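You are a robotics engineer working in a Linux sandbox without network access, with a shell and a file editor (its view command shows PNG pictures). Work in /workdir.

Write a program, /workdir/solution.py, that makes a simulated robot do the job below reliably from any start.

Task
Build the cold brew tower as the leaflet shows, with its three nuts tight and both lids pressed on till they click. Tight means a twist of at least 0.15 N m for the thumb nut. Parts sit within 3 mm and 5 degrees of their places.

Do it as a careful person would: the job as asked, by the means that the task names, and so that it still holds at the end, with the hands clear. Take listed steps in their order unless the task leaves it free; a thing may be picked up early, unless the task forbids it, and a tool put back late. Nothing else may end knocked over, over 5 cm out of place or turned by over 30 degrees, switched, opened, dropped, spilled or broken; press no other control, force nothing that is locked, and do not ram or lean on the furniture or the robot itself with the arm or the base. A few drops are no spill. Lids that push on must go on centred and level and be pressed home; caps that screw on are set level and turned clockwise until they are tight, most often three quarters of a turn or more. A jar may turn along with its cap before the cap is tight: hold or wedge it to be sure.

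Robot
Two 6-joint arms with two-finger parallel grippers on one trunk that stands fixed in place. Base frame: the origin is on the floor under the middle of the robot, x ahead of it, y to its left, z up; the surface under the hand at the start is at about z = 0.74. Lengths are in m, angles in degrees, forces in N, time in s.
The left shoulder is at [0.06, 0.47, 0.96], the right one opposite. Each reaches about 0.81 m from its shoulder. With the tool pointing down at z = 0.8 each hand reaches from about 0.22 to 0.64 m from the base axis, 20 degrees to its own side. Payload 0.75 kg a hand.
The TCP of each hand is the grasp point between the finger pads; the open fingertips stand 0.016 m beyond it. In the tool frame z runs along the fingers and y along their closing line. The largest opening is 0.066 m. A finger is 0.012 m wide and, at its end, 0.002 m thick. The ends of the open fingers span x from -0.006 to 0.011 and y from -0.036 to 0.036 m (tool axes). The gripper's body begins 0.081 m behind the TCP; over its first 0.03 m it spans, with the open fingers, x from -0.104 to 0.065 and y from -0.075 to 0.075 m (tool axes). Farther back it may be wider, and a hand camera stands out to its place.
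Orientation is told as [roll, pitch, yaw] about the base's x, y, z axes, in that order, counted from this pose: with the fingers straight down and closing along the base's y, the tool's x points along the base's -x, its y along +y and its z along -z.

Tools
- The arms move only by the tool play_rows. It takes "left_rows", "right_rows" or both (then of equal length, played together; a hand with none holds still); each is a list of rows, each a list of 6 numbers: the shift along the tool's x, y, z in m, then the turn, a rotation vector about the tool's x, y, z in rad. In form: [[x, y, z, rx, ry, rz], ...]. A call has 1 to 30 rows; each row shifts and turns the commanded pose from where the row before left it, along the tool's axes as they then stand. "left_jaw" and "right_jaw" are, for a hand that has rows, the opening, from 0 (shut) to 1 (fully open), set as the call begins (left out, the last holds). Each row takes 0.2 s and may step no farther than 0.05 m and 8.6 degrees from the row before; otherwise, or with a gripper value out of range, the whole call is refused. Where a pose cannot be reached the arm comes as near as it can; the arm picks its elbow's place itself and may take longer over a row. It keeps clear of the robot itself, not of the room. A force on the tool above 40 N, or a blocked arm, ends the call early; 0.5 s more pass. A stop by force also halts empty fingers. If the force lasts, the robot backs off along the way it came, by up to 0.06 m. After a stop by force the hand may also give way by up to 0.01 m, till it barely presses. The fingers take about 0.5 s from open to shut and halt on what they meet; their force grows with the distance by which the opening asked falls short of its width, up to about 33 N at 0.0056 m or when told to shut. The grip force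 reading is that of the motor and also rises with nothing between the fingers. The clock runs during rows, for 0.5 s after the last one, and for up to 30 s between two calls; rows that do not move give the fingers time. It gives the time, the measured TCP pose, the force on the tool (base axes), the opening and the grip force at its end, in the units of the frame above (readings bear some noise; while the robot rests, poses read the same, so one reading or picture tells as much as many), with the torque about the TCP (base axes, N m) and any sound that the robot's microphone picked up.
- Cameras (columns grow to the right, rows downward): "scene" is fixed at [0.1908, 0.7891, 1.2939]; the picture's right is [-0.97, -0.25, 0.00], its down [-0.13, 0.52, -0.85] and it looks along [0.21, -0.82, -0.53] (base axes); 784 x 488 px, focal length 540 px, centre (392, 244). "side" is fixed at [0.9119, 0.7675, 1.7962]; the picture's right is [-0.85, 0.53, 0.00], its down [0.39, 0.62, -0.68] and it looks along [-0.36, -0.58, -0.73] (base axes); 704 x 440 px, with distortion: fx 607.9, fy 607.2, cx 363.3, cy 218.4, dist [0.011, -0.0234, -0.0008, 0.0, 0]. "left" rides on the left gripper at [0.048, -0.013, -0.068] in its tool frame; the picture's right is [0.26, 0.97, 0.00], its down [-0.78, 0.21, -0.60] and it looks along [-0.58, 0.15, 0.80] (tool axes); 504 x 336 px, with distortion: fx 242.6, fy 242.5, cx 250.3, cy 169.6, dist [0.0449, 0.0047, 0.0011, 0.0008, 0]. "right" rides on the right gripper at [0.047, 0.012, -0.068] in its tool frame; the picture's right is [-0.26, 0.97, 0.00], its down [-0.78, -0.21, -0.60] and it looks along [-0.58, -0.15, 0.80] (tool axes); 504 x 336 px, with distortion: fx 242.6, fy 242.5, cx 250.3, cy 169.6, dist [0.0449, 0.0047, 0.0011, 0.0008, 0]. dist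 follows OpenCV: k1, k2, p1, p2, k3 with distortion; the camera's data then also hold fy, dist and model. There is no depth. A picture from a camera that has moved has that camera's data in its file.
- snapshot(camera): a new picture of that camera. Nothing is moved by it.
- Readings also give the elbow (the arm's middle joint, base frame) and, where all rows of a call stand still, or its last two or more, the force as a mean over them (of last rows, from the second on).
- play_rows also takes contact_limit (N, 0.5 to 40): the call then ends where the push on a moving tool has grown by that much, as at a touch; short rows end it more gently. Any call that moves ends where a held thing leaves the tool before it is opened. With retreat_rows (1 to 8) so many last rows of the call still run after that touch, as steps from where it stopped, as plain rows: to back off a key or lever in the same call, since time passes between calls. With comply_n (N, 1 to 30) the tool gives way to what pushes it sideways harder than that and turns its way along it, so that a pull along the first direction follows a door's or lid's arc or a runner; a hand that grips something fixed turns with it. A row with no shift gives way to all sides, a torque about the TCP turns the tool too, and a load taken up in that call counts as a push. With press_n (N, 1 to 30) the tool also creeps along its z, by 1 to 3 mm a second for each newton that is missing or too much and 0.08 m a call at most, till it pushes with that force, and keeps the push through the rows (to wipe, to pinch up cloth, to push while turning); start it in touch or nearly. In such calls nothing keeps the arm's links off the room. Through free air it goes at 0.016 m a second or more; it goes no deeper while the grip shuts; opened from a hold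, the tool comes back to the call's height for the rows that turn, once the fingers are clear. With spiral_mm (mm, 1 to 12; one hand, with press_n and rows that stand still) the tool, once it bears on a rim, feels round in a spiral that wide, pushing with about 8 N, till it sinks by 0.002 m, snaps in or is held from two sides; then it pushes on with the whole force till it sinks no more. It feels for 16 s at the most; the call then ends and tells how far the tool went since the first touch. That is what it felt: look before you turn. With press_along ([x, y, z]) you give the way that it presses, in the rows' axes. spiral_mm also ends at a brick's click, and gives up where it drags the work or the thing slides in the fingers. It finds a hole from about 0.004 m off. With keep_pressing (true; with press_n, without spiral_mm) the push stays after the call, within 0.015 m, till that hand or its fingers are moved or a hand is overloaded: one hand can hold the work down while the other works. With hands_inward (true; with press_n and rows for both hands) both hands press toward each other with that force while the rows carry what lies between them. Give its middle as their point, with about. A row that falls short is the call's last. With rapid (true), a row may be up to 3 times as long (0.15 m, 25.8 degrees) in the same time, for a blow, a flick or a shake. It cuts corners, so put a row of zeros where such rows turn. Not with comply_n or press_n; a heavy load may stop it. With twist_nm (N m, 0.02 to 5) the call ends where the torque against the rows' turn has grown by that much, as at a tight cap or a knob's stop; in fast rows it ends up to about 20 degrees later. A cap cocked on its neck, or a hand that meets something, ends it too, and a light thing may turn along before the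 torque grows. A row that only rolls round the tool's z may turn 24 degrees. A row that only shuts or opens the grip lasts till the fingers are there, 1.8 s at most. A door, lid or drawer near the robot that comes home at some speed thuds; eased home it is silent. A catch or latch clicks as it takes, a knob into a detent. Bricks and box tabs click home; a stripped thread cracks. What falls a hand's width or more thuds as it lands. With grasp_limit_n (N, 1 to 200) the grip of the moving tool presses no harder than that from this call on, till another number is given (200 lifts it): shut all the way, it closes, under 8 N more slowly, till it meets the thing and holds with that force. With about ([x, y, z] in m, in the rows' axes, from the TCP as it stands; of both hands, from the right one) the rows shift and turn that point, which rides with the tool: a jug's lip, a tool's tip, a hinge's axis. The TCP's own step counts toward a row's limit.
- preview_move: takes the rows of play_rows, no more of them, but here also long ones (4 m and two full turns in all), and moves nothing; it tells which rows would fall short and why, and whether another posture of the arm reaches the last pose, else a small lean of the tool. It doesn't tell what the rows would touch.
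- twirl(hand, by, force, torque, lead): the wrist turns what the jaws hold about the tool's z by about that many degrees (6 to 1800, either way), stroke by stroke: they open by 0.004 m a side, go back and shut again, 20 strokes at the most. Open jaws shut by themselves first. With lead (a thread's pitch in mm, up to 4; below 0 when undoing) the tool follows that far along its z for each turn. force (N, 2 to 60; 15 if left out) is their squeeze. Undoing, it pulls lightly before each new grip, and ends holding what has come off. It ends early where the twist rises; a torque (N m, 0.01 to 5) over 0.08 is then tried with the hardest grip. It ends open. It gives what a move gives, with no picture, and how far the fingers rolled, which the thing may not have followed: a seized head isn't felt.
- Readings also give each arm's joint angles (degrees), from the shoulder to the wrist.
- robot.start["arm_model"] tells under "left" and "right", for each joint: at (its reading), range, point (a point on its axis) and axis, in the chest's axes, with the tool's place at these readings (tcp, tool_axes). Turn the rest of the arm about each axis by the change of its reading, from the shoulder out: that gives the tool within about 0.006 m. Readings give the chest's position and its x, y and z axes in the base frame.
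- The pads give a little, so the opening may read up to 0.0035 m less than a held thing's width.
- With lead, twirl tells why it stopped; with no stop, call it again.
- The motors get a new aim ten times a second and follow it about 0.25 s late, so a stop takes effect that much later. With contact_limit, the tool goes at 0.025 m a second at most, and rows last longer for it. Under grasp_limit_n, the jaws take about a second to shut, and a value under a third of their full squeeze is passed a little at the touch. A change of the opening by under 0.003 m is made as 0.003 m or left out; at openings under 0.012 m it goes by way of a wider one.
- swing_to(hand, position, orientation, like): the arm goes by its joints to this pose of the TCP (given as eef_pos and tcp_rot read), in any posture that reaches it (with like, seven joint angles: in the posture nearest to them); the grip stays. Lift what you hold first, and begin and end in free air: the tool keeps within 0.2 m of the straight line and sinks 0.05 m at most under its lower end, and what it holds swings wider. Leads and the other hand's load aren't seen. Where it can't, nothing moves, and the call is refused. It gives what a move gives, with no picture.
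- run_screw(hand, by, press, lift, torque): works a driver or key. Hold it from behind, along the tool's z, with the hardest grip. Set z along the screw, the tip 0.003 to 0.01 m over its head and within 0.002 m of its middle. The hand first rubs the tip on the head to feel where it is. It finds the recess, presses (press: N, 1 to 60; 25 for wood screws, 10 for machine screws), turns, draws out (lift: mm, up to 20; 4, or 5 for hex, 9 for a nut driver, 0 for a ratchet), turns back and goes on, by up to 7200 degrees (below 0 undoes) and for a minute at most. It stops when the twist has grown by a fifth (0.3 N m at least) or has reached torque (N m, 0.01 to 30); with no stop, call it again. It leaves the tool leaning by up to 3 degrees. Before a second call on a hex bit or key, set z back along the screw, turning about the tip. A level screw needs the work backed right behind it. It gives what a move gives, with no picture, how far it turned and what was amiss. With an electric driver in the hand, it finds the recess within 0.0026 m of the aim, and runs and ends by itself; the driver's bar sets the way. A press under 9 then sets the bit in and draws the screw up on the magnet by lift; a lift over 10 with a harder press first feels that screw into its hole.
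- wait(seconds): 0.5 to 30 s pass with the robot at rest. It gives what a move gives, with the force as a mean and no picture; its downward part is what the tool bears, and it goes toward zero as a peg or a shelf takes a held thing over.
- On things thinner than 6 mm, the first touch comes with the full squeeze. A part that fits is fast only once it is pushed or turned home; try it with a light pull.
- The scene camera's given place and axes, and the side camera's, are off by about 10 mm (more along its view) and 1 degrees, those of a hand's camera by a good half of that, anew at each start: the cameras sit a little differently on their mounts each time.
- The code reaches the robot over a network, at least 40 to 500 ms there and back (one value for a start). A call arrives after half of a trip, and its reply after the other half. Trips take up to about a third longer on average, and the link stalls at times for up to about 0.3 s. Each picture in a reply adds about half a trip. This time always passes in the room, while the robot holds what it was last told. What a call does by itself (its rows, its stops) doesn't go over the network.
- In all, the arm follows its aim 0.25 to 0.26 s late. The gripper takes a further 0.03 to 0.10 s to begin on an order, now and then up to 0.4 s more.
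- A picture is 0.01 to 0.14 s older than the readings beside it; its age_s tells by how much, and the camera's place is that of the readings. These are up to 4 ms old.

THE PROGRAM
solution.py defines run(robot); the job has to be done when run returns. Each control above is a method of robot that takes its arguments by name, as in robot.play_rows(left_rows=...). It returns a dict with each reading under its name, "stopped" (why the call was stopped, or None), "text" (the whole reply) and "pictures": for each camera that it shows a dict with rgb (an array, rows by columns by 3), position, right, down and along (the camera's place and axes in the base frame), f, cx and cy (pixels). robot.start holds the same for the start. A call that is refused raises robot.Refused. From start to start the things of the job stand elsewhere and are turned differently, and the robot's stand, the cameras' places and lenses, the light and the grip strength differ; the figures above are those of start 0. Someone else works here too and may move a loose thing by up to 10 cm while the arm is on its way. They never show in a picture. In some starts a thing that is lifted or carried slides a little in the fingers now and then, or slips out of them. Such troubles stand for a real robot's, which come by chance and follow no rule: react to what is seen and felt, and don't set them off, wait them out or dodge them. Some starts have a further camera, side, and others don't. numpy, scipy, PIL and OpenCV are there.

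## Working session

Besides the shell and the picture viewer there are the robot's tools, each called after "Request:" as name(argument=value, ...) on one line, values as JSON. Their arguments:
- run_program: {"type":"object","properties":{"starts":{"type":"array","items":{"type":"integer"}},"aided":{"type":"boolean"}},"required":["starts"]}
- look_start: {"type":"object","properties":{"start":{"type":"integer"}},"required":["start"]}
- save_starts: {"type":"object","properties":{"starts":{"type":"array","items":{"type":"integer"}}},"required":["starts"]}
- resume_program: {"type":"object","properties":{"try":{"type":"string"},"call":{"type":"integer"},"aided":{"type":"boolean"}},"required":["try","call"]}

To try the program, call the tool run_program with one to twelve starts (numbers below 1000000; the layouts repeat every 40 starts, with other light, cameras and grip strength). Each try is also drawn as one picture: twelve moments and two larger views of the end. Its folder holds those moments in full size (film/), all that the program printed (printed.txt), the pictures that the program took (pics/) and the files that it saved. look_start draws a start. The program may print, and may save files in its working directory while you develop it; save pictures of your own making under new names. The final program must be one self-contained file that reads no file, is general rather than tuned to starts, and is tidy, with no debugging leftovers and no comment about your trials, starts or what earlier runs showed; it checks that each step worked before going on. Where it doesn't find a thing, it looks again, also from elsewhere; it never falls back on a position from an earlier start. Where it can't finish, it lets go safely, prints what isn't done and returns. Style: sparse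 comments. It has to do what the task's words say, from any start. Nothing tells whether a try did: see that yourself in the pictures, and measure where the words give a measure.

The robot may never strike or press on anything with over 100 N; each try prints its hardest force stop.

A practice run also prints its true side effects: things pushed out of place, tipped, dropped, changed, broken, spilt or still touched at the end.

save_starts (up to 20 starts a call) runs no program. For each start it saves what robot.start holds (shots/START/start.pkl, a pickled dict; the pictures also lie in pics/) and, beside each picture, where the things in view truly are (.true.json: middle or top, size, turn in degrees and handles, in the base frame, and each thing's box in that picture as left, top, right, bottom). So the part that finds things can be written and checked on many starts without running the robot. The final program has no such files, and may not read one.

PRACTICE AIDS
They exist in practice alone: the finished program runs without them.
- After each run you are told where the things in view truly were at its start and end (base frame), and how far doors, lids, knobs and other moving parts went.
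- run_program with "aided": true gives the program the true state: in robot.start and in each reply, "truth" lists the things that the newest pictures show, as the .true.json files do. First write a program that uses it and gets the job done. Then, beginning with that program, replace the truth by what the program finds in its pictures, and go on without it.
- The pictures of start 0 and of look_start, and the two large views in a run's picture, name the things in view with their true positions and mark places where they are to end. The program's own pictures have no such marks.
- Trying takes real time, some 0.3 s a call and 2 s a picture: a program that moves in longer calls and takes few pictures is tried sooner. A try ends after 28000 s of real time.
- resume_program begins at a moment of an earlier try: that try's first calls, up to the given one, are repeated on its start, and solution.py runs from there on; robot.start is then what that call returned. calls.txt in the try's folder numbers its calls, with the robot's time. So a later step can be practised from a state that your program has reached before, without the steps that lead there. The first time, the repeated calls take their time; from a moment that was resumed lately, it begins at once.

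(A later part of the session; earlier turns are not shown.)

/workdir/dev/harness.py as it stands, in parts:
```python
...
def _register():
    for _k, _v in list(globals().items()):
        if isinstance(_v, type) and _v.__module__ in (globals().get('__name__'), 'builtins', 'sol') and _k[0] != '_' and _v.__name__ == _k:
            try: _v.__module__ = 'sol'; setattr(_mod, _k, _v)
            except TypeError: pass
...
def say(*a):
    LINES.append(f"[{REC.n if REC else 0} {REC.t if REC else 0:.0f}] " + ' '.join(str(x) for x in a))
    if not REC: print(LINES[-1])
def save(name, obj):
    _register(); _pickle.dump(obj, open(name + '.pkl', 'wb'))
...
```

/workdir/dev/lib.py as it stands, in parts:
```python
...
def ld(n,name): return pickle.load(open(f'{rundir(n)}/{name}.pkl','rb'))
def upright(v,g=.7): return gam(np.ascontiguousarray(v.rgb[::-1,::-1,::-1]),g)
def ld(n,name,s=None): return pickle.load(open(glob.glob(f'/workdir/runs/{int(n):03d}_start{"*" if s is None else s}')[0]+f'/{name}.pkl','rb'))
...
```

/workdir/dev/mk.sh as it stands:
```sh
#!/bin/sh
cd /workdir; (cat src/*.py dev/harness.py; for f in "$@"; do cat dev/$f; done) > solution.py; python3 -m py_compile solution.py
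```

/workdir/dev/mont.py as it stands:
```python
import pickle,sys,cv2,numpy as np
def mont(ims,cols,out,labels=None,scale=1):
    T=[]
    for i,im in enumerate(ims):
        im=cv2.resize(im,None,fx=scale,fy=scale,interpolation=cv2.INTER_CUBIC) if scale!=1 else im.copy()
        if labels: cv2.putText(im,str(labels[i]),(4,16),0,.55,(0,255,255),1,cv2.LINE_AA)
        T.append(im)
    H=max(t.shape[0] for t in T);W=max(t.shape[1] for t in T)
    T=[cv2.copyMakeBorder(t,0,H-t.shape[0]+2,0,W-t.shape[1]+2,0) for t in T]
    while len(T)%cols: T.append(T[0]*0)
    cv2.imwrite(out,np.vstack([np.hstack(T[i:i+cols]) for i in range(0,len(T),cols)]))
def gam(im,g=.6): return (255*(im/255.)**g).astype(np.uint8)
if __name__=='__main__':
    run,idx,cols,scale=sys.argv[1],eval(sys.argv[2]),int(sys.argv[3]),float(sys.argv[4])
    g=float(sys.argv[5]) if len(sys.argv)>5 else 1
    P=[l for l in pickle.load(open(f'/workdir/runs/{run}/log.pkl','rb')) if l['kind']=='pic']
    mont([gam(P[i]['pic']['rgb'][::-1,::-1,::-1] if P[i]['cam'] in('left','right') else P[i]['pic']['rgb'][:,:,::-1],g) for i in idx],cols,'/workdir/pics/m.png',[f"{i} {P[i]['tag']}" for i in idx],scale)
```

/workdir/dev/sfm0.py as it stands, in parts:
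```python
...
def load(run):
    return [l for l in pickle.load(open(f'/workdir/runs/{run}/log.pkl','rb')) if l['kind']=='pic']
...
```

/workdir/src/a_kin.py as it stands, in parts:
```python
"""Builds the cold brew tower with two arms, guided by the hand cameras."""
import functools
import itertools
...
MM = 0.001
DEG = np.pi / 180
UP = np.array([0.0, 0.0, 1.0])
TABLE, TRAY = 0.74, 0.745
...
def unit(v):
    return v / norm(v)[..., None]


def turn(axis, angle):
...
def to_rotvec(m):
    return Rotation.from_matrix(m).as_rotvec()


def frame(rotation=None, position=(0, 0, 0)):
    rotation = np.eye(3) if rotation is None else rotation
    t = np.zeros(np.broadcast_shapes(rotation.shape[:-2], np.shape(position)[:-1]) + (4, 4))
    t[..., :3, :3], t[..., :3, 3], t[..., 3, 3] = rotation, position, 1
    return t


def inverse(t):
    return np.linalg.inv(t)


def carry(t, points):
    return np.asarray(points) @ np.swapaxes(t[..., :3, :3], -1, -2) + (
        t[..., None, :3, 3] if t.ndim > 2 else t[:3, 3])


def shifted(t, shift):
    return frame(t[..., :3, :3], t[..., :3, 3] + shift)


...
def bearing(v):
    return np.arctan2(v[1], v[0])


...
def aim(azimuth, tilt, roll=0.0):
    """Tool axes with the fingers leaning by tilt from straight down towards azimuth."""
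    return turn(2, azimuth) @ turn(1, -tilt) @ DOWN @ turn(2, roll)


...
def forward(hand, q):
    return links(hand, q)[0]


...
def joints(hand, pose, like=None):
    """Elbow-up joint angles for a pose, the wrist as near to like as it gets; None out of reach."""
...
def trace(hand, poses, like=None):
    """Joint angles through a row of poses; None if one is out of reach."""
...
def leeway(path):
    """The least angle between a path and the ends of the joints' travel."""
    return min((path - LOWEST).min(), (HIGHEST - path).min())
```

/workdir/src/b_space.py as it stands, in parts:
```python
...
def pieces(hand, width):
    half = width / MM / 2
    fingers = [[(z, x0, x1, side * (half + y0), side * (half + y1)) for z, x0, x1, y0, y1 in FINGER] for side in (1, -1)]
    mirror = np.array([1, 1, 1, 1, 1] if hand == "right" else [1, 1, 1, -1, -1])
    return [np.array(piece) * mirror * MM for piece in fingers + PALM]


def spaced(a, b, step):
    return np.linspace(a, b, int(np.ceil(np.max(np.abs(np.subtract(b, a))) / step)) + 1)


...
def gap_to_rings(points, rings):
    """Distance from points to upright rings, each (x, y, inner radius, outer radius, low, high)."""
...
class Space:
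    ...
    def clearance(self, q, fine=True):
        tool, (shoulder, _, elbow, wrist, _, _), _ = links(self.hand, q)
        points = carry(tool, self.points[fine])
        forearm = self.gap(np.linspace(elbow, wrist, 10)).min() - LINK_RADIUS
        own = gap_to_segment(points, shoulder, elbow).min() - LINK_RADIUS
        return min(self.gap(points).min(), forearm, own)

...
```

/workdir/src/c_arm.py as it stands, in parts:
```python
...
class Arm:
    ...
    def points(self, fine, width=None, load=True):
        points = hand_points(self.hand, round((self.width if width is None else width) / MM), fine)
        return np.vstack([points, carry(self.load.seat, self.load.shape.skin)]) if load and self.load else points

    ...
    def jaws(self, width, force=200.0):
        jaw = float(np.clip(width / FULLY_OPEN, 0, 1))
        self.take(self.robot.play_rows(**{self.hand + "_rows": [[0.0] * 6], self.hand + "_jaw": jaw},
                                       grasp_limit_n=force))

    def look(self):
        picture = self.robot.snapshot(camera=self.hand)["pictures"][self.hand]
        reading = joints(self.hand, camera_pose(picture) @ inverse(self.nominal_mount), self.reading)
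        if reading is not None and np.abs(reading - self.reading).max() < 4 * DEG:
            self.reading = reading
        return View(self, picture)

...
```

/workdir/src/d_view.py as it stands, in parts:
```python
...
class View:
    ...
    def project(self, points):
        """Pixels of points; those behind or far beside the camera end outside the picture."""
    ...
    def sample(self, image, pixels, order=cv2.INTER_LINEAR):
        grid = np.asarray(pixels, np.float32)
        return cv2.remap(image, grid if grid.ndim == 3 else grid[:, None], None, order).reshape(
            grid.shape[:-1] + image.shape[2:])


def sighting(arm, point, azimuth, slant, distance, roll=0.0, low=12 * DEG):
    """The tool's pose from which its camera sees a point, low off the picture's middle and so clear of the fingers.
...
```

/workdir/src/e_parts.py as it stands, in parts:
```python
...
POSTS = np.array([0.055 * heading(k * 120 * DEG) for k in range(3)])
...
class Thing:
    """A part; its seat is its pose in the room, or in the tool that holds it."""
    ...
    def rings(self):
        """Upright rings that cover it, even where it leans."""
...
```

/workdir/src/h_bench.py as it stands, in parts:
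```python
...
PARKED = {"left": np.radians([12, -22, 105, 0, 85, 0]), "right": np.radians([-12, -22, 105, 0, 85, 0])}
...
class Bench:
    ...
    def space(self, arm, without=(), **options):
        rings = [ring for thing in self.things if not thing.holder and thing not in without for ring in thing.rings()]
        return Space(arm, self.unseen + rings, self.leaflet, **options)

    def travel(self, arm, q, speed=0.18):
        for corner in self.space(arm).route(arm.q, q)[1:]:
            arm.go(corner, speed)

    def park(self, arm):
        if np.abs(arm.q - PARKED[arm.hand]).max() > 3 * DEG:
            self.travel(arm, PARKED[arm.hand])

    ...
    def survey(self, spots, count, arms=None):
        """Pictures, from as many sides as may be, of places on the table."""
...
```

View /workdir/pics/m.png

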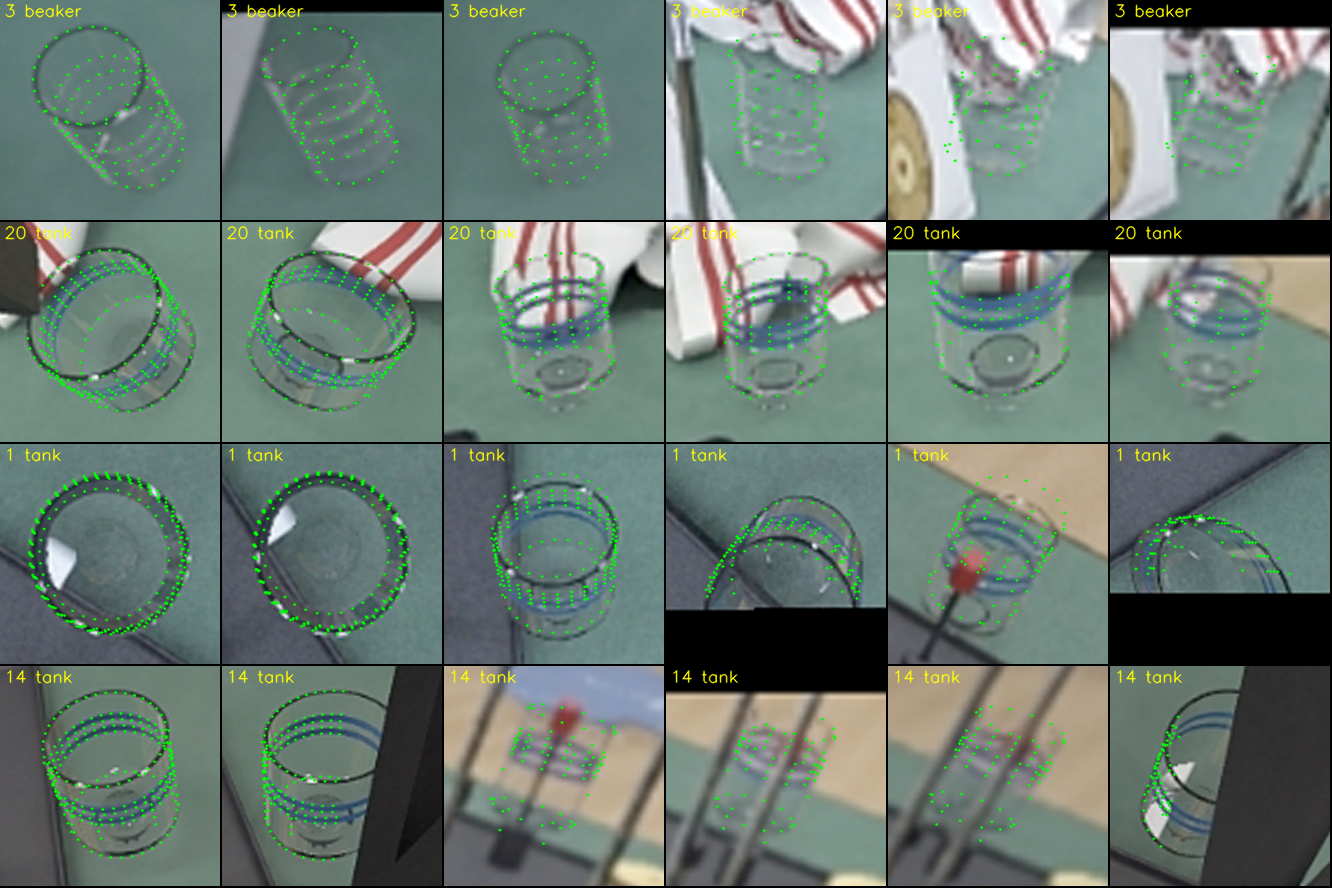

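```bash
cd /workdir; sed -i 's/^import functools/import collections\nimport functools/' src/a_kin.py; cat > src/i_grips.py <<'E'


# ---------------------------------------------------------------- choosing grips

PAD = np.array([4, 0, 10]) * MM
Grip = collections.namedtuple("Grip", "aside height width opening force tilts")


def grips(aside, height, width, opening, force, tilts):
    """Ways to hold a part: where the pads' middle lies from its axis and above its foot, and the jaws' widths, in mm."""
    return [Grip(side * MM, height * MM, width * MM, opening * MM, force, np.radians(tilts)) for side in {aside, -aside}]


GRIPS = {"base": grips(0, 58, 6, 26, 200, range(45, 66, 5)),
         "coaster": grips(0, 12, 58.4, 66, 12, range(30, 56, 5)),
         "beaker": grips(23.5, 56, 3, 16, 15, range(35, 61, 5)) + grips(0, 52, 50, 64, 12, range(70, 81, 5)),
         "brown lid": grips(16, 18.5, 20, 31, 20, range(35, 56, 5)),
         "cup": grips(0, 57, 46, 60, 12, range(55, 81, 5)) + grips(21.5, 60, 3, 16, 15, range(30, 61, 5)),
         "filter": grips(0, 57, 12.6, 30, 15, range(20, 71, 5)),
         "sleeve": grips(0, 84, 18, 36, 15, range(35, 71, 5)),
         "shelf": grips(42, 4, 52, 66, 200, range(20, 61, 5)),
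         "nut": grips(0, 11, 25, 42, 15, range(10, 51, 5)),
         "tank": grips(0, 60, 58, 66, 12, range(20, 66, 5)),
         "pale lid": grips(0, 15, 59.8, 66, 20, range(15, 56, 5)),
         "needle": grips(0, 83, 16, 34, 15, range(20, 71, 5))}


def seat_in(grip, tilt):
    """The pose in the tool of a part that is held upright."""
    axes = aim(0.0, tilt)
    return inverse(frame(axes, [0, grip.aside, grip.height] - axes @ PAD))


def comfort(path):
    """About 1 for a path that stays well off the joints' ends, the stretched elbow and the straight wrist."""
    bent = np.abs(path[:, 4]).min() * (np.ptp(np.sign(path[:, 4])) == 0)
    return min(leeway(path) / (12 * DEG), (bent - 8 * DEG) / (12 * DEG))


def shaft(space, tool, rise):
    """Joint angles for the tool's way straight down to a pose, and a mark for that way: above 0 where it will do."""
    path = trace(space.hand, shifted(tool, spaced(rise, 0, 0.06)[:, None] * UP))
    if path is None or comfort(path) < 0:
        return -1.0, None
    ease = min(comfort(path), 1.2)
    room = min(space.clearance(q) for q in path[::-1][:3]) / (10 * MM)
    return min(ease, room, 1) + 0.1 * (ease + min(room, 2.5) - np.abs(path[:, 3]).max() / 2) * (room > 0), path


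def best_turn(space, pose, seat, turns, rise):
    """The mark, tool pose and joint angles of the best way down to a part, over turns about its axis."""
    ways = [(shaft(space, tool, rise), tool) for tool in pose @ frame(turn(2, turns)) @ inverse(seat)]
    (mark, path), tool = max(ways, key=lambda way: way[0][0])
    return mark, tool, path
E
cat > dev/p1.py <<'E'
from lib import *
b,F,views=pickle.load(open('/tmp/found7.pkl','rb'))
b.unseen=[]
for a in b.arms: a.reading=PARKED[a.hand]-a.offset
Z={'coaster':16.3,'beaker':26.3,'brown lid':76.3,'cup':102,'filter':125,'tank':210,'pale lid':272,'needle':212}
def tower(x,y,yaw,upto):
    T=frame(turn(2,yaw),[x,y,TABLE]);th=[Thing('base',T)]
    seq=[('coaster',[0,0,.0163]),('beaker',[0,0,.0263]),('brown lid',[0,0,.0763])]+[('sleeve',p+.02*UP) for p in POSTS]+[('shelf',[0,0,.115]),('cup',[0,0,.102]),('filter',[0,0,.125])]+[('sleeve',p+.123*UP) for p in POSTS]+[('shelf',[0,0,.218])]+[('nut',p+.226*UP) for p in POSTS]+[('tank',[0,0,.21]),('pale lid',[0,0,.272]),('needle',[0,0,.212])]
    for n,p in seq[:upto]: th.append(Thing(n,T@frame(None,p)))
    return th,seq[upto][0],T@frame(None,seq[upto][1])
def marks(x,y,yaw,k):
    b.things,name,target=tower(x,y,yaw,k)
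    arm=b.left if name in('sleeve','shelf','nut') else b.right
    rise=max(max(r[5] for t in b.things for r in t.rings())+.02-target[2,3],.03)
    out={}
    for g in GRIPS[name]:
        sp=b.space(arm,width=min(g.opening,g.width+.008),other=False)
        if name in('sleeve','nut'): sp.rings=sp.rings
        for t in g.tilts:
            m,tool,path=best_turn(sp,target,seat_in(g,t),np.radians(np.arange(0,360,5)),rise)
            key=f'{g.aside*1000:+.0f}'
            out.setdefault(key,[]).append(f'{np.degrees(t):.0f}:{m:.1f}'+(f'@{np.degrees(bearing(-tool[:3,2])):.0f}' if m>0.3 else ''))
    return name,out
if __name__=='__main__':
    x,y,yaw=map(float,sys.argv[1:4])
    for k in eval(sys.argv[4]):
        t0=time.time();n,o=marks(x,y,yaw*DEG,k)
        for key,l in o.items(): print(k,n,key,*l)
E
cd dev; (python3 p1.py .36 0 0 "[1,2,3,4,5,6,7,8,9,10,11,12,16,17,18]" > /tmp/o1 & time python3 p1.py .36 0 60 "[1,2,3,4,5,6,7,8,9,10,11,12,16,17,18]" > /tmp/o2; wait); cat /tmp/o1; echo; cat /tmp/o2
```

```text
1 beaker -24 35:0.1 40:-0.0 45:0.1 50:0.3@160 55:0.9@155 60:1.2@-90
1 beaker +24 35:0.1 40:-0.0 45:0.0 50:0.3@-40 55:0.8@-155 60:1.1@-150
1 beaker +0 70:1.0@-100 75:1.2@-110 80:1.3@-110
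2 brown lid +16 35:-0.0 40:-0.1 45:-0.1 50:0.2 55:0.4@-40
2 brown lid -16 35:-0.0 40:-0.1 45:-0.1 50:0.2 55:0.4@160
3 sleeve +0 35:1.2@80 40:1.2@75 45:1.2@70 50:1.2@70 55:1.2@65 60:1.2@65 65:1.2@70 70:1.1@70
4 sleeve +0 35:1.2@40 40:1.2@40 45:1.2@40 50:1.2@40 55:1.2@-155 60:1.2@-155 65:1.2@-155 70:1.2@45
5 sleeve +0 35:1.2@160 40:1.2@170 45:1.2@175 50:1.2@-180 55:1.1@-175 60:1.0@150 65:0.9@150 70:1.0@150
6 shelf +42 20:0.3 25:0.2 30:0.3 35:0.7@70 40:1.0@65 45:1.2@65 50:1.2@60 55:1.2@175 60:1.2@170
6 shelf -42 20:0.3 25:0.2 30:0.3 35:0.7@170 40:1.0@175 45:1.2@175 50:1.2@-180 55:1.3@-175 60:1.3@-175
7 cup +0 55:0.3@-95 60:0.8@-100 65:1.1@-105 70:1.2@-105 75:1.2@-110 80:1.3@-125
7 cup -22 30:0.4@-145 35:0.4@-90 40:0.4@-90 45:0.6@155 50:0.8@155 55:1.0@155 60:1.2@155
7 cup +22 30:0.4@-145 35:0.4@-150 40:0.4@-150 45:0.6@-155 50:0.8@-155 55:1.0@-155 60:1.2@-150
8 filter +0 20:1.1@-125 25:1.1@-120 30:1.1@-120 35:1.1@-120 40:1.1@-120 45:0.9@-60 50:0.9@-60 55:0.9@-60 60:1.0@-60 65:1.1@-60 70:1.1@-60
9 sleeve +0 35:1.2@125 40:1.2@125 45:1.2@125 50:1.2@110 55:1.2@65 60:1.2@60 65:1.2@60 70:1.2@60
10 sleeve +0 35:1.2@125 40:1.2@125 45:1.2@140 50:1.2@45 55:1.2@45 60:1.2@-155 65:1.2@-155 70:1.2@40
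11 sleeve +0 35:1.2@120 40:1.2@120 45:1.2@120 50:1.2@135 55:1.2@-180 60:1.2@-175 65:1.2@-175 70:1.2@-170
12 shelf +42 20:1.4@170 25:1.3@170 30:1.3@170 35:1.3@170 40:1.3@170 45:1.3@170 50:1.3@170 55:1.3@170 60:1.3@50
12 shelf -42 20:1.3@70 25:1.3@70 30:1.3@70 35:1.3@70 40:1.3@70 45:1.3@70 50:1.3@-170 55:1.3@-170 60:1.3@-170
16 tank +0 20:1.3@-120 25:1.3@-120 30:1.3@-120 35:1.3@-120 40:1.3@-120 45:1.3@-120 50:1.3@-120 55:1.3@-60 60:1.3@-60 65:1.3@-60
17 pale lid +0 15:0.5@-125 20:0.5@-125 25:0.5@-125 30:0.5@-125 35:0.5@-125 40:0.5@-125 45:0.5@-125 50:0.5@-125 55:0.5@-135
18 needle +0 20:-1.0 25:-0.0 30:-0.0 35:-0.0 40:-0.0 45:-0.0 50:-0.0 55:-0.0 60:-0.0 65:0.1 70:0.1

1 beaker -24 35:0.1 40:-0.0 45:0.1 50:0.2 55:0.8@-145 60:1.1@-150
1 beaker +24 35:0.1 40:-0.0 45:0.1 50:0.3 55:0.8@-95 60:1.1@-90
1 beaker +0 70:1.0@-80 75:1.2@-70 80:1.2@-70
2 brown lid +16 35:-0.0 40:-0.1 45:-0.1 50:0.2 55:0.3@-100
2 brown lid -16 35:-0.0 40:-0.1 45:-0.1 50:0.1 55:0.3@-140
3 sleeve +0 35:1.2@110 40:1.2@55 45:1.2@50 50:1.2@50 55:1.2@50 60:1.2@50 65:1.2@55 70:1.2@55
4 sleeve +0 35:1.2@135 40:1.2@-165 45:1.2@-165 50:1.2@-165 55:1.1@95 60:1.1@95 65:1.0@90 70:0.8@90
5 sleeve +0 35:0.2 40:-0.1 45:0.2 50:0.1 55:-0.1 60:0.1 65:-0.0 70:0.1
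6 shelf +42 20:0.3 25:0.3 30:0.3@135 35:0.7@130 40:0.5@125 45:0.5@110 50:0.9@110 55:1.2@105 60:1.2@105
6 shelf -42 20:0.3 25:0.3 30:0.3@105 35:0.7@110 40:0.6@110 45:0.5@130 50:0.8@135 55:1.1@140 60:1.2@140
7 cup +0 55:0.3@-85 60:0.9@160 65:1.2@-45 70:1.2@-50 75:1.3@-55 80:1.2@-55
7 cup -22 30:0.4@-155 35:0.4@-150 40:0.4@-150 45:0.6@-145 50:0.8@-145 55:1.0@-145 60:1.1@-150
7 cup +22 30:0.4@-155 35:0.4@-90 40:0.4@-90 45:0.6@-95 50:0.8@-95 55:1.0@-95 60:1.2@-90
8 filter +0 20:1.1@-175 25:1.1@-180 30:1.1@-180 35:1.0@-60 40:1.0@-60 45:1.0@-60 50:1.0@-60 55:1.0@-60 60:1.0@-60 65:1.1@-60 70:1.1@-60
9 sleeve +0 35:1.2@130 40:1.2@130 45:1.2@115 50:1.2@50 55:1.2@50 60:1.2@50 65:1.2@50 70:1.2@50
10 sleeve +0 35:1.2@120 40:1.2@120 45:1.2@105 50:1.2@-165 55:1.2@-165 60:1.2@-165 65:1.2@-165 70:1.2@-165
11 sleeve +0 35:1.2@120 40:1.2@120 45:1.2@120 50:1.2@105 55:0.8@160 60:0.7@-175 65:0.6@-175 70:0.5@-175
12 shelf +42 20:1.4@110 25:1.4@110 30:1.3@110 35:1.3@110 40:1.3@110 45:1.3@110 50:1.3@110 55:1.3@110 60:1.2@110
12 shelf -42 20:1.4@130 25:1.4@130 30:1.3@130 35:1.3@130 40:1.3@130 45:1.3@130 50:1.3@135 55:1.2@135 60:1.2@135
16 tank +0 20:1.3@-125 25:1.3@-125 30:1.3@-125 35:1.3@-120 40:1.3@-120 45:1.3@-120 50:1.3@-120 55:1.3@-140 60:1.3@-50 65:1.3@-50
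17 pale lid +0 15:0.5@-125 20:0.5@-125 25:0.5@-125 30:0.5@-125 35:0.5@-125 40:0.5@-125 45:0.5@-125 50:0.5@-125 55:0.5@-135
18 needle +0 20:-1.0 25:-0.0 30:-0.0 35:-0.0 40:-0.0 45:-0.0 50:-0.0 55:-0.0 60:-0.0 65:0.1 70:0.1
real	0m15.068s
user	0m27.391s
sys	0m2.309s
```

```bash
cd /workdir/dev; cat > p2.py <<'E'
from p1 import *
for k,g in [(0,grips(0,12,58.4,62,1,[0])[0]),(1,grips(0,54,50,58,1,[0])[0]),(2,grips(0,14,52,58,1,[0])[0]),(2,grips(16,18,20,26,1,[0])[0]),(2,grips(-16,18,20,26,1,[0])[1]),(2,grips(0,22,20,20,1,[0])[0]),(7,grips(0,58,46,54,1,[0])[0])]:
    b.things,name,target=tower(.34,-.02,0,k);sp=b.space(b.right,width=g.opening,other=False);o=[]
    for t in range(-4,20,2):
        best=(-99,0)
        for a in np.arange(0,120,2):
            tool=target@frame(turn(2,a*DEG))@inverse(seat_in(g,t*DEG))
            rods=[r for r in sp.rings if r[3]<.01]
            c=gap_to_rings(carry(tool,sp.points[True]),rods).min()*1000
            best=max(best,(c,a))
        o.append(f'{t}:{best[0]:.1f}@{best[1]}')
    print(name,g.aside,*o)
E
python3 p2.py
```

```text
coaster 0.0 -4:-0.9@118 -2:-1.1@118 0:-0.1@0 2:-1.5@46 4:-1.3@70 6:-1.5@52 8:0.2@60 10:1.0@60 12:0.9@56 14:2.3@54 16:0.8@52 18:0.5@52
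beaker 0.0 -4:0.9@116 -2:-0.5@116 0:-0.4@0 2:-1.3@114 4:-1.3@100 6:-1.3@62 8:-0.1@60 10:1.0@60 12:1.9@56 14:2.4@54 16:0.8@52 18:0.5@52
brown lid 0.0 -4:0.9@116 -2:-0.5@116 0:-0.4@0 2:-1.3@114 4:-1.3@100 6:-1.3@62 8:-0.1@60 10:1.0@60 12:2.8@58 14:2.4@54 16:0.8@52 18:0.5@52
brown lid 0.016 -4:0.6@2 -2:0.8@116 0:0.3@74 2:0.1@108 4:0.7@76 6:1.1@72 8:2.8@64 10:5.4@64 12:4.9@62 14:4.1@58 16:1.9@58 18:1.2@58
brown lid 0.016 -4:0.6@2 -2:0.8@116 0:0.3@74 2:0.1@108 4:0.7@76 6:1.1@72 8:2.8@64 10:5.4@64 12:4.9@62 14:4.1@58 16:1.9@58 18:1.2@58
brown lid 0.0 -4:1.0@4 -2:0.9@42 0:1.3@14 2:1.8@46 4:1.5@44 6:2.2@48 8:2.9@58 10:5.2@54 12:6.7@52 14:3.1@52 16:0.8@52 18:0.8@42
cup 0.0 -4:4.5@0 -2:2.3@0 0:0.4@0 2:-1.1@0 4:-1.0@88 6:-0.8@60 8:0.7@60 10:2.8@60 12:3.7@60 14:5.0@58 16:7.0@58 18:5.8@58
```

```bash
cd /workdir/dev; cat > x6.py <<'E'
def restore(robot, path):
    _register()
    b = _pickle.load(open(path, 'rb'))
    b = b[0] if isinstance(b, tuple) else b
    for a in b.arms: a.robot = robot
    return b
@harnessed
def run(robot):
    b = restore(robot, '/workdir/runs/014_start7/survey.pkl')
    for a in b.arms: b.park(a)
    b.right.jaws(0.052)
    tool = frame(aim(90 * DEG, 85 * DEG), [0.3, -0.1, 1.12])
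    b.travel(b.right, joints('right', tool))
    out = []
    for az, sl, d in [(-90, 88, .2), (-90, 70, .2), (-90, 100, .22), (-65, 85, .2), (-115, 85, .2), (-45, 80, .2), (-90, 45, .2), (-90, 115, .22)]:
        q = joints('left', sighting(b.left, carry(tool, [0, 0, -0.05]), az * DEG, sl * DEG, d, low=8 * DEG))
        if q is None or leeway(q) < 0 or b.space(b.left).clearance(q) < 0.015: say('skip', az, sl); continue
        b.travel(b.left, q); out.append(b.left.look())
    save('hand', out)
E
./mk.sh x6.py; tail -3 ../runs/014_start7/calls.txt; python3 - <<'E'
from lib import *
b=ld(14,'survey',7)[0]
b.unseen=[]
tool = frame(aim(90 * DEG, 85 * DEG), [0.3, -0.1, 1.12]);q=joints('right', tool);print(np.degrees(q));b.right.reading=q-b.right.offset
for az, sl, d in [(-90, 88, .2), (-90, 70, .2), (-90, 100, .22), (-65, 85, .2), (-115, 85, .2), (-45, 80, .2), (-90, 45, .2), (-90, 115, .22)]:
    q = joints('left', sighting(b.left, carry(tool, [0, 0, -0.05]), az * DEG, sl * DEG, d, low=8 * DEG));print(np.degrees(q),b.space(b.left).clearance(q))
E
```

```text
92 165.5 s snapshot
93 168.5 s play_rows
94 168.8 s snapshot
[ 35.47  -6.88 122.05 -78.37 -55.92  62.86]
[-49.78  13.02  76.58 -53.94  56.18  64.84] 0.04176023428750907
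[-53.8   28.49  35.6  -31.28  84.99  35.69] 0.05530140487642038
[-46.29   9.19  94.89 -79.13  50.81  93.79] 0.05883834885875181
[-66.47   2.96  87.1  -13.79  32.99  12.96] 0.052527327585357546AttributeError: 'NoneType' object has no attribute 'degrees'

The above exception was the direct cause of the following exception:

Traceback (most recent call last):
  File "<stdin>", line 6, in <module>
TypeError: loop of ufunc does not support argument 0 of type NoneType which has no callable degrees method
```

Request:
resume_program(try="014_start7", call=94)

```text
start 7: the program ran to its end; ended at 207 s after 20 calls; force stops 0; side effects: none; picture: runs/015_start7/film.png
truly, at the start (base frame, m): tower base middle [0.497, -0.025, 0.858], turned -125.0 degrees; bamboo sleeve middle [0.609, 0.401, 0.792], turned 90.0 degrees; bamboo sleeve middle [0.609, 0.351, 0.792], turned 90.0 degrees; bamboo sleeve middle [0.609, 0.301, 0.792], turned 90.0 degrees; bamboo sleeve middle [0.609, 0.251, 0.792], turned 90.0 degrees; bamboo sleeve middle [0.609, 0.201, 0.792], turned 90.0 degrees; bamboo sleeve middle [0.609, 0.151, 0.792], turned 90.0 degrees; round shelf middle [0.402, 0.355, 0.759], turned -90.0 degrees; round shelf middle [0.402, 0.197, 0.759], turned -90.0 degrees; cork coaster middle [0.411, -0.394, 0.751], turned -3.0 degrees; coffee beaker middle [0.721, -0.377, 0.77], turned 87.0 degrees; narrow brew cup middle [0.576, -0.347, 0.777], turned -151.0 degrees; filter disc middle [0.49, -0.279, 0.776], turned -154.0 degrees; wide water tank middle [0.614, -0.439, 0.781], turned -92.0 degrees; drip needle middle [0.49, -0.409, 0.789], turned 90.0 degrees; thumb nut middle [0.529, 0.356, 0.754], turned 90.0 degrees
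truly, at the end (base frame, m): tower base middle [0.497, -0.025, 0.858], turned -125.0 degrees; bamboo sleeve middle [0.609, 0.401, 0.792], turned 90.0 degrees; bamboo sleeve middle [0.609, 0.351, 0.792], turned 90.0 degrees; bamboo sleeve middle [0.609, 0.301, 0.792], turned 90.0 degrees; bamboo sleeve middle [0.609, 0.251, 0.792], turned 90.0 degrees; bamboo sleeve middle [0.609, 0.201, 0.792], turned 90.0 degrees; bamboo sleeve middle [0.609, 0.151, 0.792], turned 90.0 degrees; round shelf middle [0.402, 0.355, 0.759], turned -90.0 degrees; round shelf middle [0.402, 0.197, 0.759], turned -90.0 degrees; cork coaster middle [0.411, -0.394, 0.751], turned -3.0 degrees; coffee beaker middle [0.721, -0.377, 0.77], turned 87.0 degrees; narrow brew cup middle [0.576, -0.347, 0.777], turned -151.0 degrees; filter disc middle [0.49, -0.279, 0.776], turned -154.0 degrees; wide water tank middle [0.614, -0.439, 0.781], turned -92.0 degrees; drip needle middle [0.49, -0.409, 0.789], turned 90.0 degrees; thumb nut middle [0.529, 0.356, 0.754], turned 90.0 degrees
[20 206] real 21 cpu 1
```

```bash
cd /workdir/dev; cat ../runs/015_start7/say.txt; cat > h1.py <<'E'
from lib import *
V=ld(15,'hand');ims=[]
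for v in V:
    T=v.tools['right'];c=v.project(carry(T,np.array([0,0,-.06])));k=1.7;S=540
    o=c-S/k/2;im=cv2.warpAffine(gam(v.rgb[...,::-1].copy(),.5),np.array([[k,0,-o[0]*k],[0,k,-o[1]*k]]),(S,S),flags=cv2.INTER_CUBIC)
    for j,pc in enumerate(pieces('right',v.widths['right'])):
        for z,x0,x1,y0,y1 in pc:
            P=(v.project(carry(T,np.array([[x0,y0,z],[x0,y1,z],[x1,y1,z],[x1,y0,z]])))-o)*k
            if j!=1: cv2.polylines(im,[np.int32(P*8)],True,(0,255,0) if j<2 else (255,0,255),1,cv2.LINE_AA,3)
    ims.append(np.ascontiguousarray(im[::-1,::-1]))
mont(ims[:6],3,'../pics/m.png',list(range(9)));print(len(V))
E
python3 h1.py
```

```text
[13 195] skip -115 85
[15 198] skip -90 45
[20 206] real 21 cpu 1
6
```

View /workdir/pics/m.png

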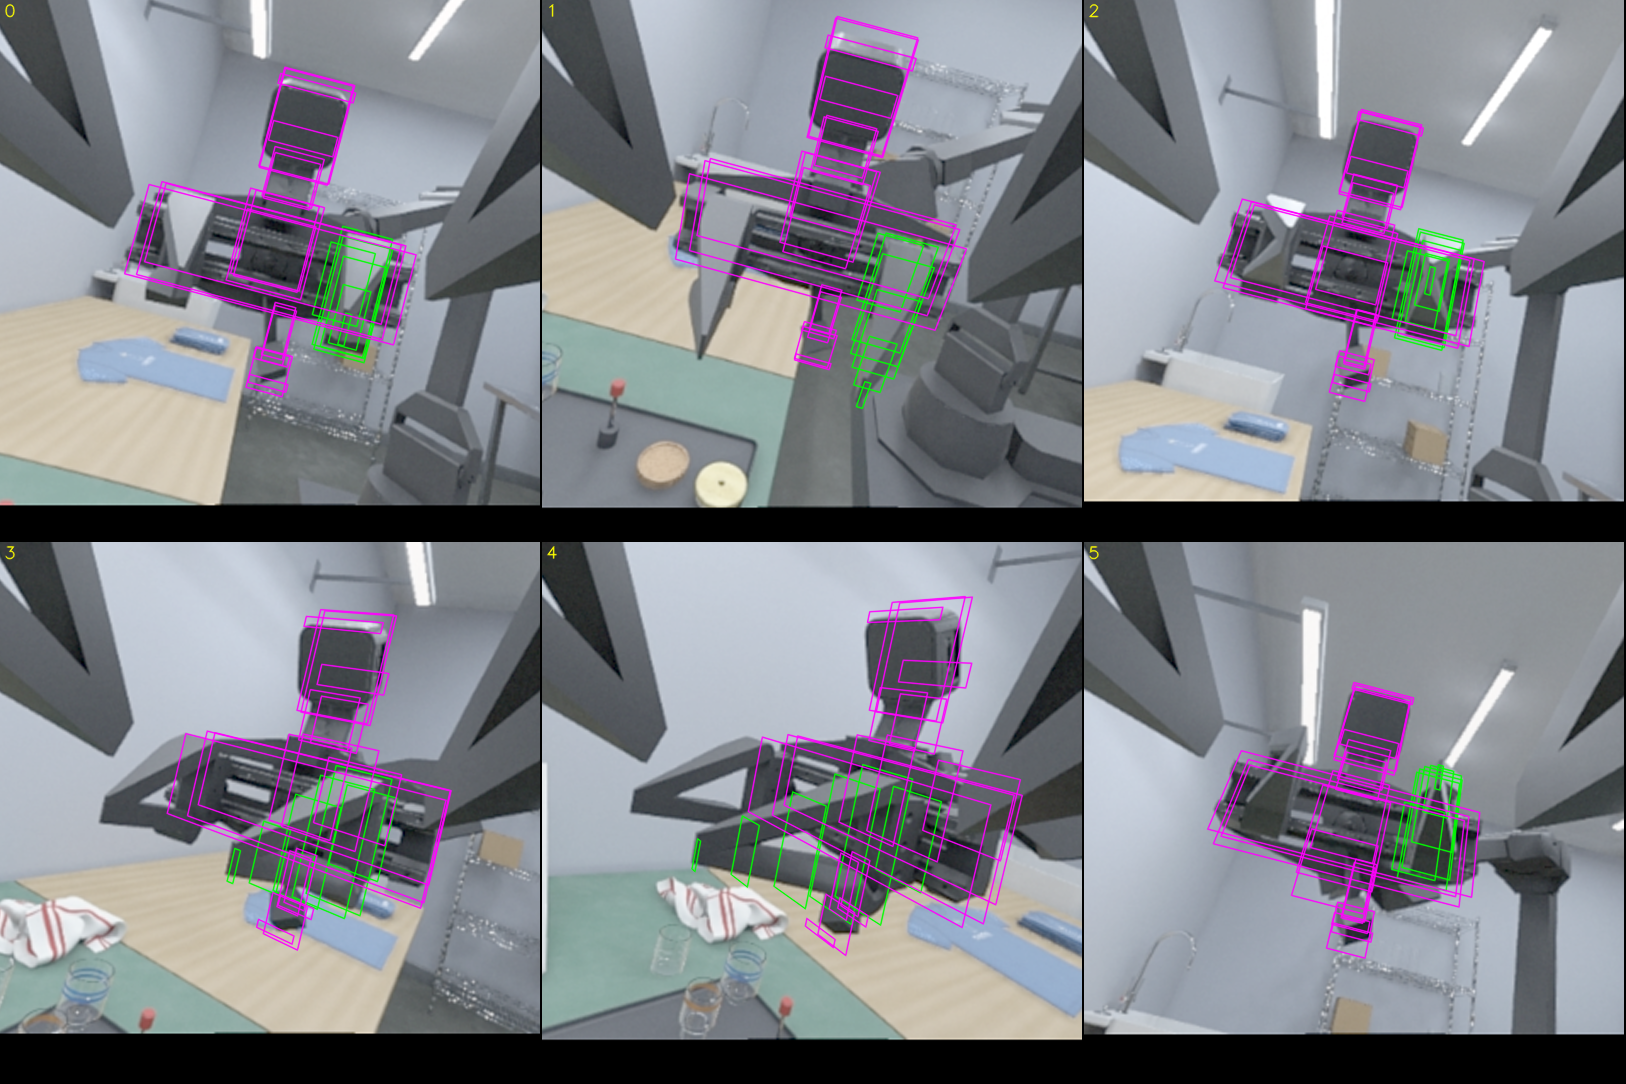

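```bash
cd /workdir/dev; cat > h2.py <<'E'
from lib import *
ims=[]
for s in (1,7,20):
    b,cal,views,truth=ld(14,'survey',s)
    for a in b.arms:
        V=[v for v in cal+views if v.arm is a]
        im=np.percentile(np.array([v.rgb.mean(2) for v in V]),85,axis=0)
        k=1.25;im=cv2.cvtColor(gam(cv2.resize(im,None,fx=k,fy=k).astype(np.uint8),.6),cv2.COLOR_GRAY2BGR)
        v=V[0];T=forward(a.hand,v.q)
        for pc in pieces(a.hand,.066)[:2]:
            for c in ((1,3),(1,4),(2,3),(2,4)):
                P=(v.project(carry(T,pc[:3][:,[*c,0]]))+.5)*k-.5
                cv2.polylines(im,[np.int32(P*8)],False,(0,255,0),1,cv2.LINE_AA,3)
        ims.append(im)
        d=inverse(a.nominal_mount)@a.mount;print(s,a.hand,(a.mount[:3,3]-a.nominal_mount[:3,3])*1000,np.degrees(to_rotvec(d[:3,:3])),np.degrees(a.offset),v.focal,v.widths)
mont(ims,2,'../pics/m.png')
E
python3 h2.py
```

```text
1 left [-2.99 -1.81  1.34] [ 0.33 -0.11 -0.16] [-0.36  0.51 -0.23  1.85  1.36 -1.92] [242.6 242.5] {'left': 0.0659, 'right': 0.0659}
1 right [-0.82 -1.15 -1.83] [ 0.03 -0.2  -0.09] [ 0.77  0.51 -0.26 -1.19 -0.37  1.16] [242.6 242.5] {'right': 0.0659, 'left': 0.0659}
7 left [ 1.16 -1.67  9.36] [ 0.37 -0.05  0.06] [-0.24 -0.05  0.24  1.39  1.57  1.84] [242.6 242.5] {'left': 0.066, 'right': 0.066}
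7 right [-1.38  2.2  -7.44] [-0.85  0.13  0.02] [ 0.34  0.01 -0.01 -0.46  0.93 -1.06] [242.6 242.5] {'right': 0.066, 'left': 0.066}
20 left [-1.15 -0.52 -5.66] [0.36 0.27 0.22] [-1.4   0.4  -0.29  1.15 -2.41  0.36] [242.6 242.5] {'left': 0.0659, 'right': 0.0659}
20 right [ 1.28 -0.68  7.43] [-0.3   0.39  0.31] [-0.37  0.28  0.05 -1.6   1.69  0.17] [242.6 242.5] {'right': 0.0659, 'left': 0.0659}
```

View /workdir/pics/m.png

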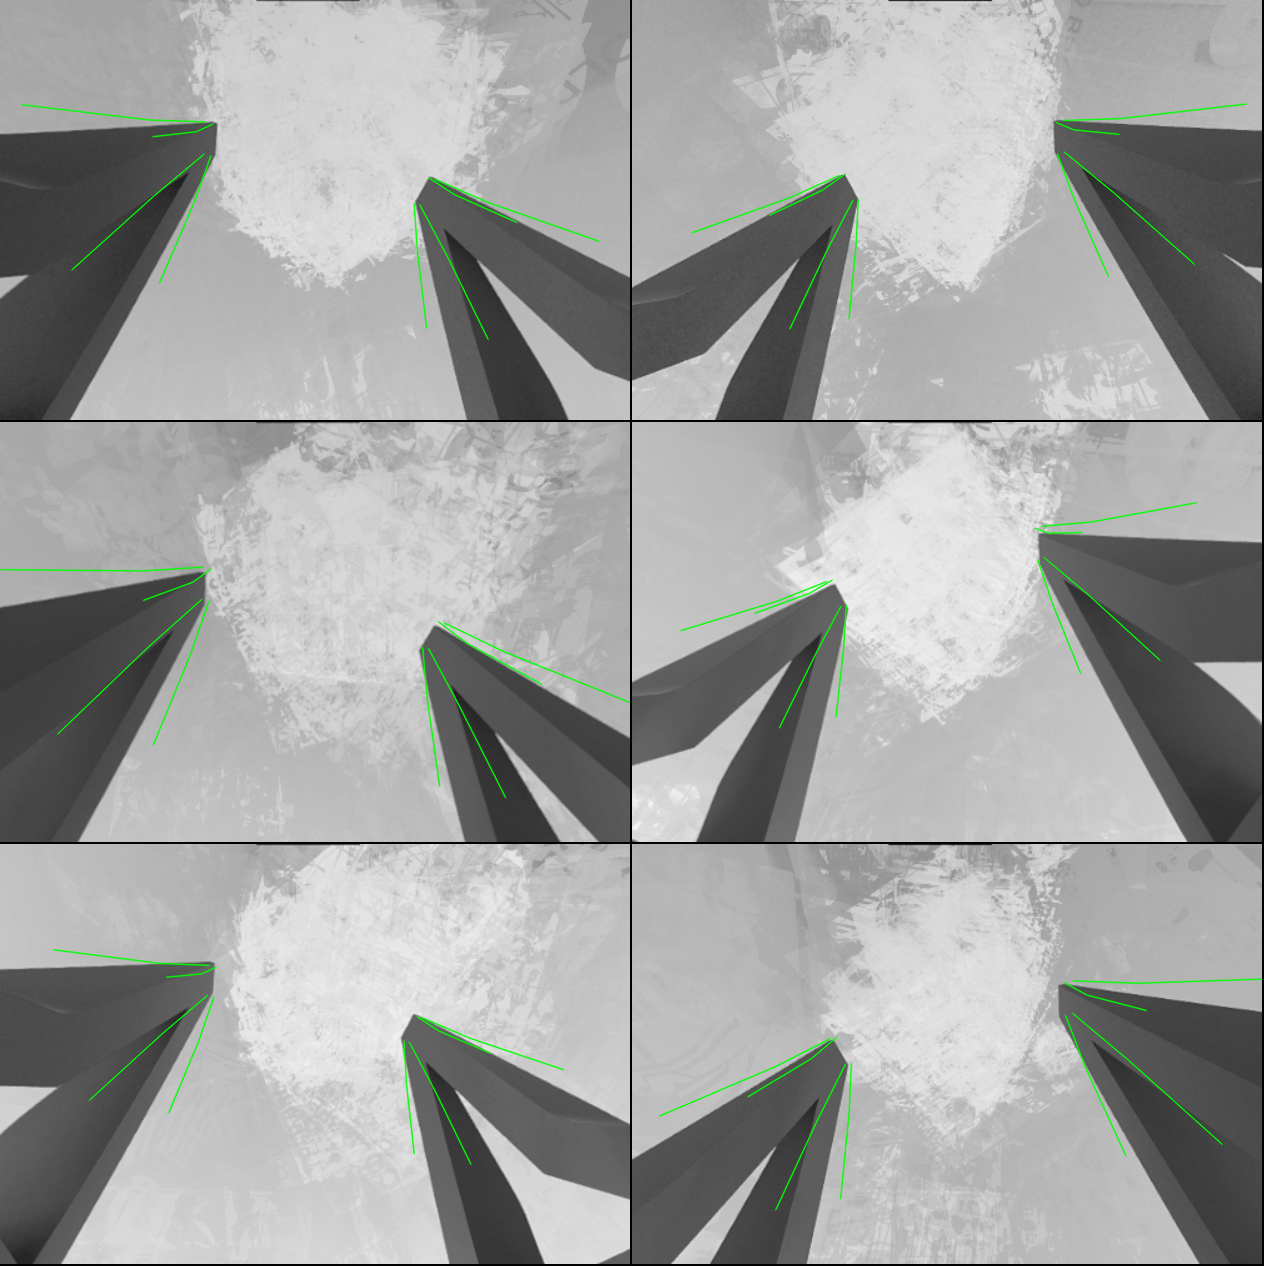

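```bash
cd /workdir/dev; cat > h3.py <<'E'
from lib import *
from scipy.optimize import least_squares
def corners(arm,views,TIP=np.array([9,34.,15.5])*MM):
    grey=np.percentile([v.rgb.mean(2) for v in views],85,axis=0).astype(np.float32)
    v=views[0];out=[]
    for side in (1,-1):
        tip=TIP*[1,side,1]*1;tip[1]+=side*(arm.width-.066)/2
        p,a,b_=v.project(carry(forward(arm.hand,v.q),[tip,tip+[-.01,0,0],tip+[.003,side*.005,-.012]]))
        o=-unit(unit(a-p)+unit(b_-p))
        g=p+np.dstack(np.meshgrid(*[np.arange(-20,20,.2)]*2))
        patch=v.sample(grey,g,cv2.INTER_CUBIC);lo,hi=np.percentile(patch,[3,60])
        dark=g[patch<(lo+hi)/2];k=np.argsort(dark@o)[-12:];out.append(dark[k].mean(0))
    return np.array(out)
D=[]
for s in (1,3,5,7,11,14,17,20,26,31):
    b,cal,views,truth=ld(14,'survey',s)
    for a in b.arms:
        V=[v for v in cal if v.arm is a];D.append((V[0],corners(a,V),a))
def res(x,d):
    v,c,a=d;return (v.project(carry(forward(a.hand,v.q),np.array([[x[0],x[1],x[2]],[x[0],-x[1],x[2]]])*MM+(np.array([0,x[3],0])*MM if len(x)>3 else 0)))-c).ravel()
r=least_squares(lambda x:np.concatenate([res(x,d) for d in D]),[9,34,15.]);print(r.x,r.fun.std())
for d in D: print(d[2].hand,least_squares(lambda x:res([x[0],r.x[1],x[1],x[2]],d),[9,15.,0]).x,res(r.x,d))
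E
python3 h3.py
```

```text
[ 7.3  34.01 17.39] 2.7262974083421803
left [ 7.74 19.13  1.15] [-1.82  2.28 -4.67  2.19]
right [ 7.69 18.69 -0.73] [3.28 2.4  1.06 1.27]
left [ 5.9  18.16 -0.69] [ 3.53 -1.03  1.84 -2.77]
right [ 6.27 17.12 -0.21] [ 0.28 -3.24 -0.56 -2.73]
left [ 6.79 18.07  1.15] [-1.52 -1.05 -3.42 -0.99]
right [ 8.77 18.04  0.03] [0.65 4.96 1.27 4.09]
left [ 6.82 16.45 -0.76] [ 1.66 -1.95  3.2  -1.98]
right [ 6.54 16.89  0.18] [-1.06 -2.74 -0.78 -1.52]
left [ 6.41 15.9   1.12] [-2.81 -6.35 -2.41 -4.4 ]
right [ 7.42 16.6   0.94] [-3.32 -0.09 -1.37 -0.03]
left [ 9.15 15.86  0.15] [-3.94  2.25  1.01  3.58]
right [ 7.74 16.97 -0.77] [ 2.04  0.55  2.53 -0.41]
left [ 8.23 17.01 -0.91] [0.93 1.23 3.28 4.05]
right [ 7.4  14.93 -0.83] [ 0.31 -2.78  3.27 -3.53]
left [ 8.24 19.19 -0.57] [1.54 3.52 0.01 4.93]
right [ 7.25 17.64 -1.8 ] [ 5.82 -0.79  3.99 -1.18]
left [ 7.22 17.76  1.62] [-3.04 -0.68 -4.43 -0.63]
right [ 8.42 17.12  0.25] [-0.73  3.51  0.56  1.39]
left [ 6.52 17.67 -1.37] [ 5.41 -0.92  4.65 -0.79]
right [ 5.18 19.95  0.54] [-0.32 -1.65 -4.79 -0.5 ]
```

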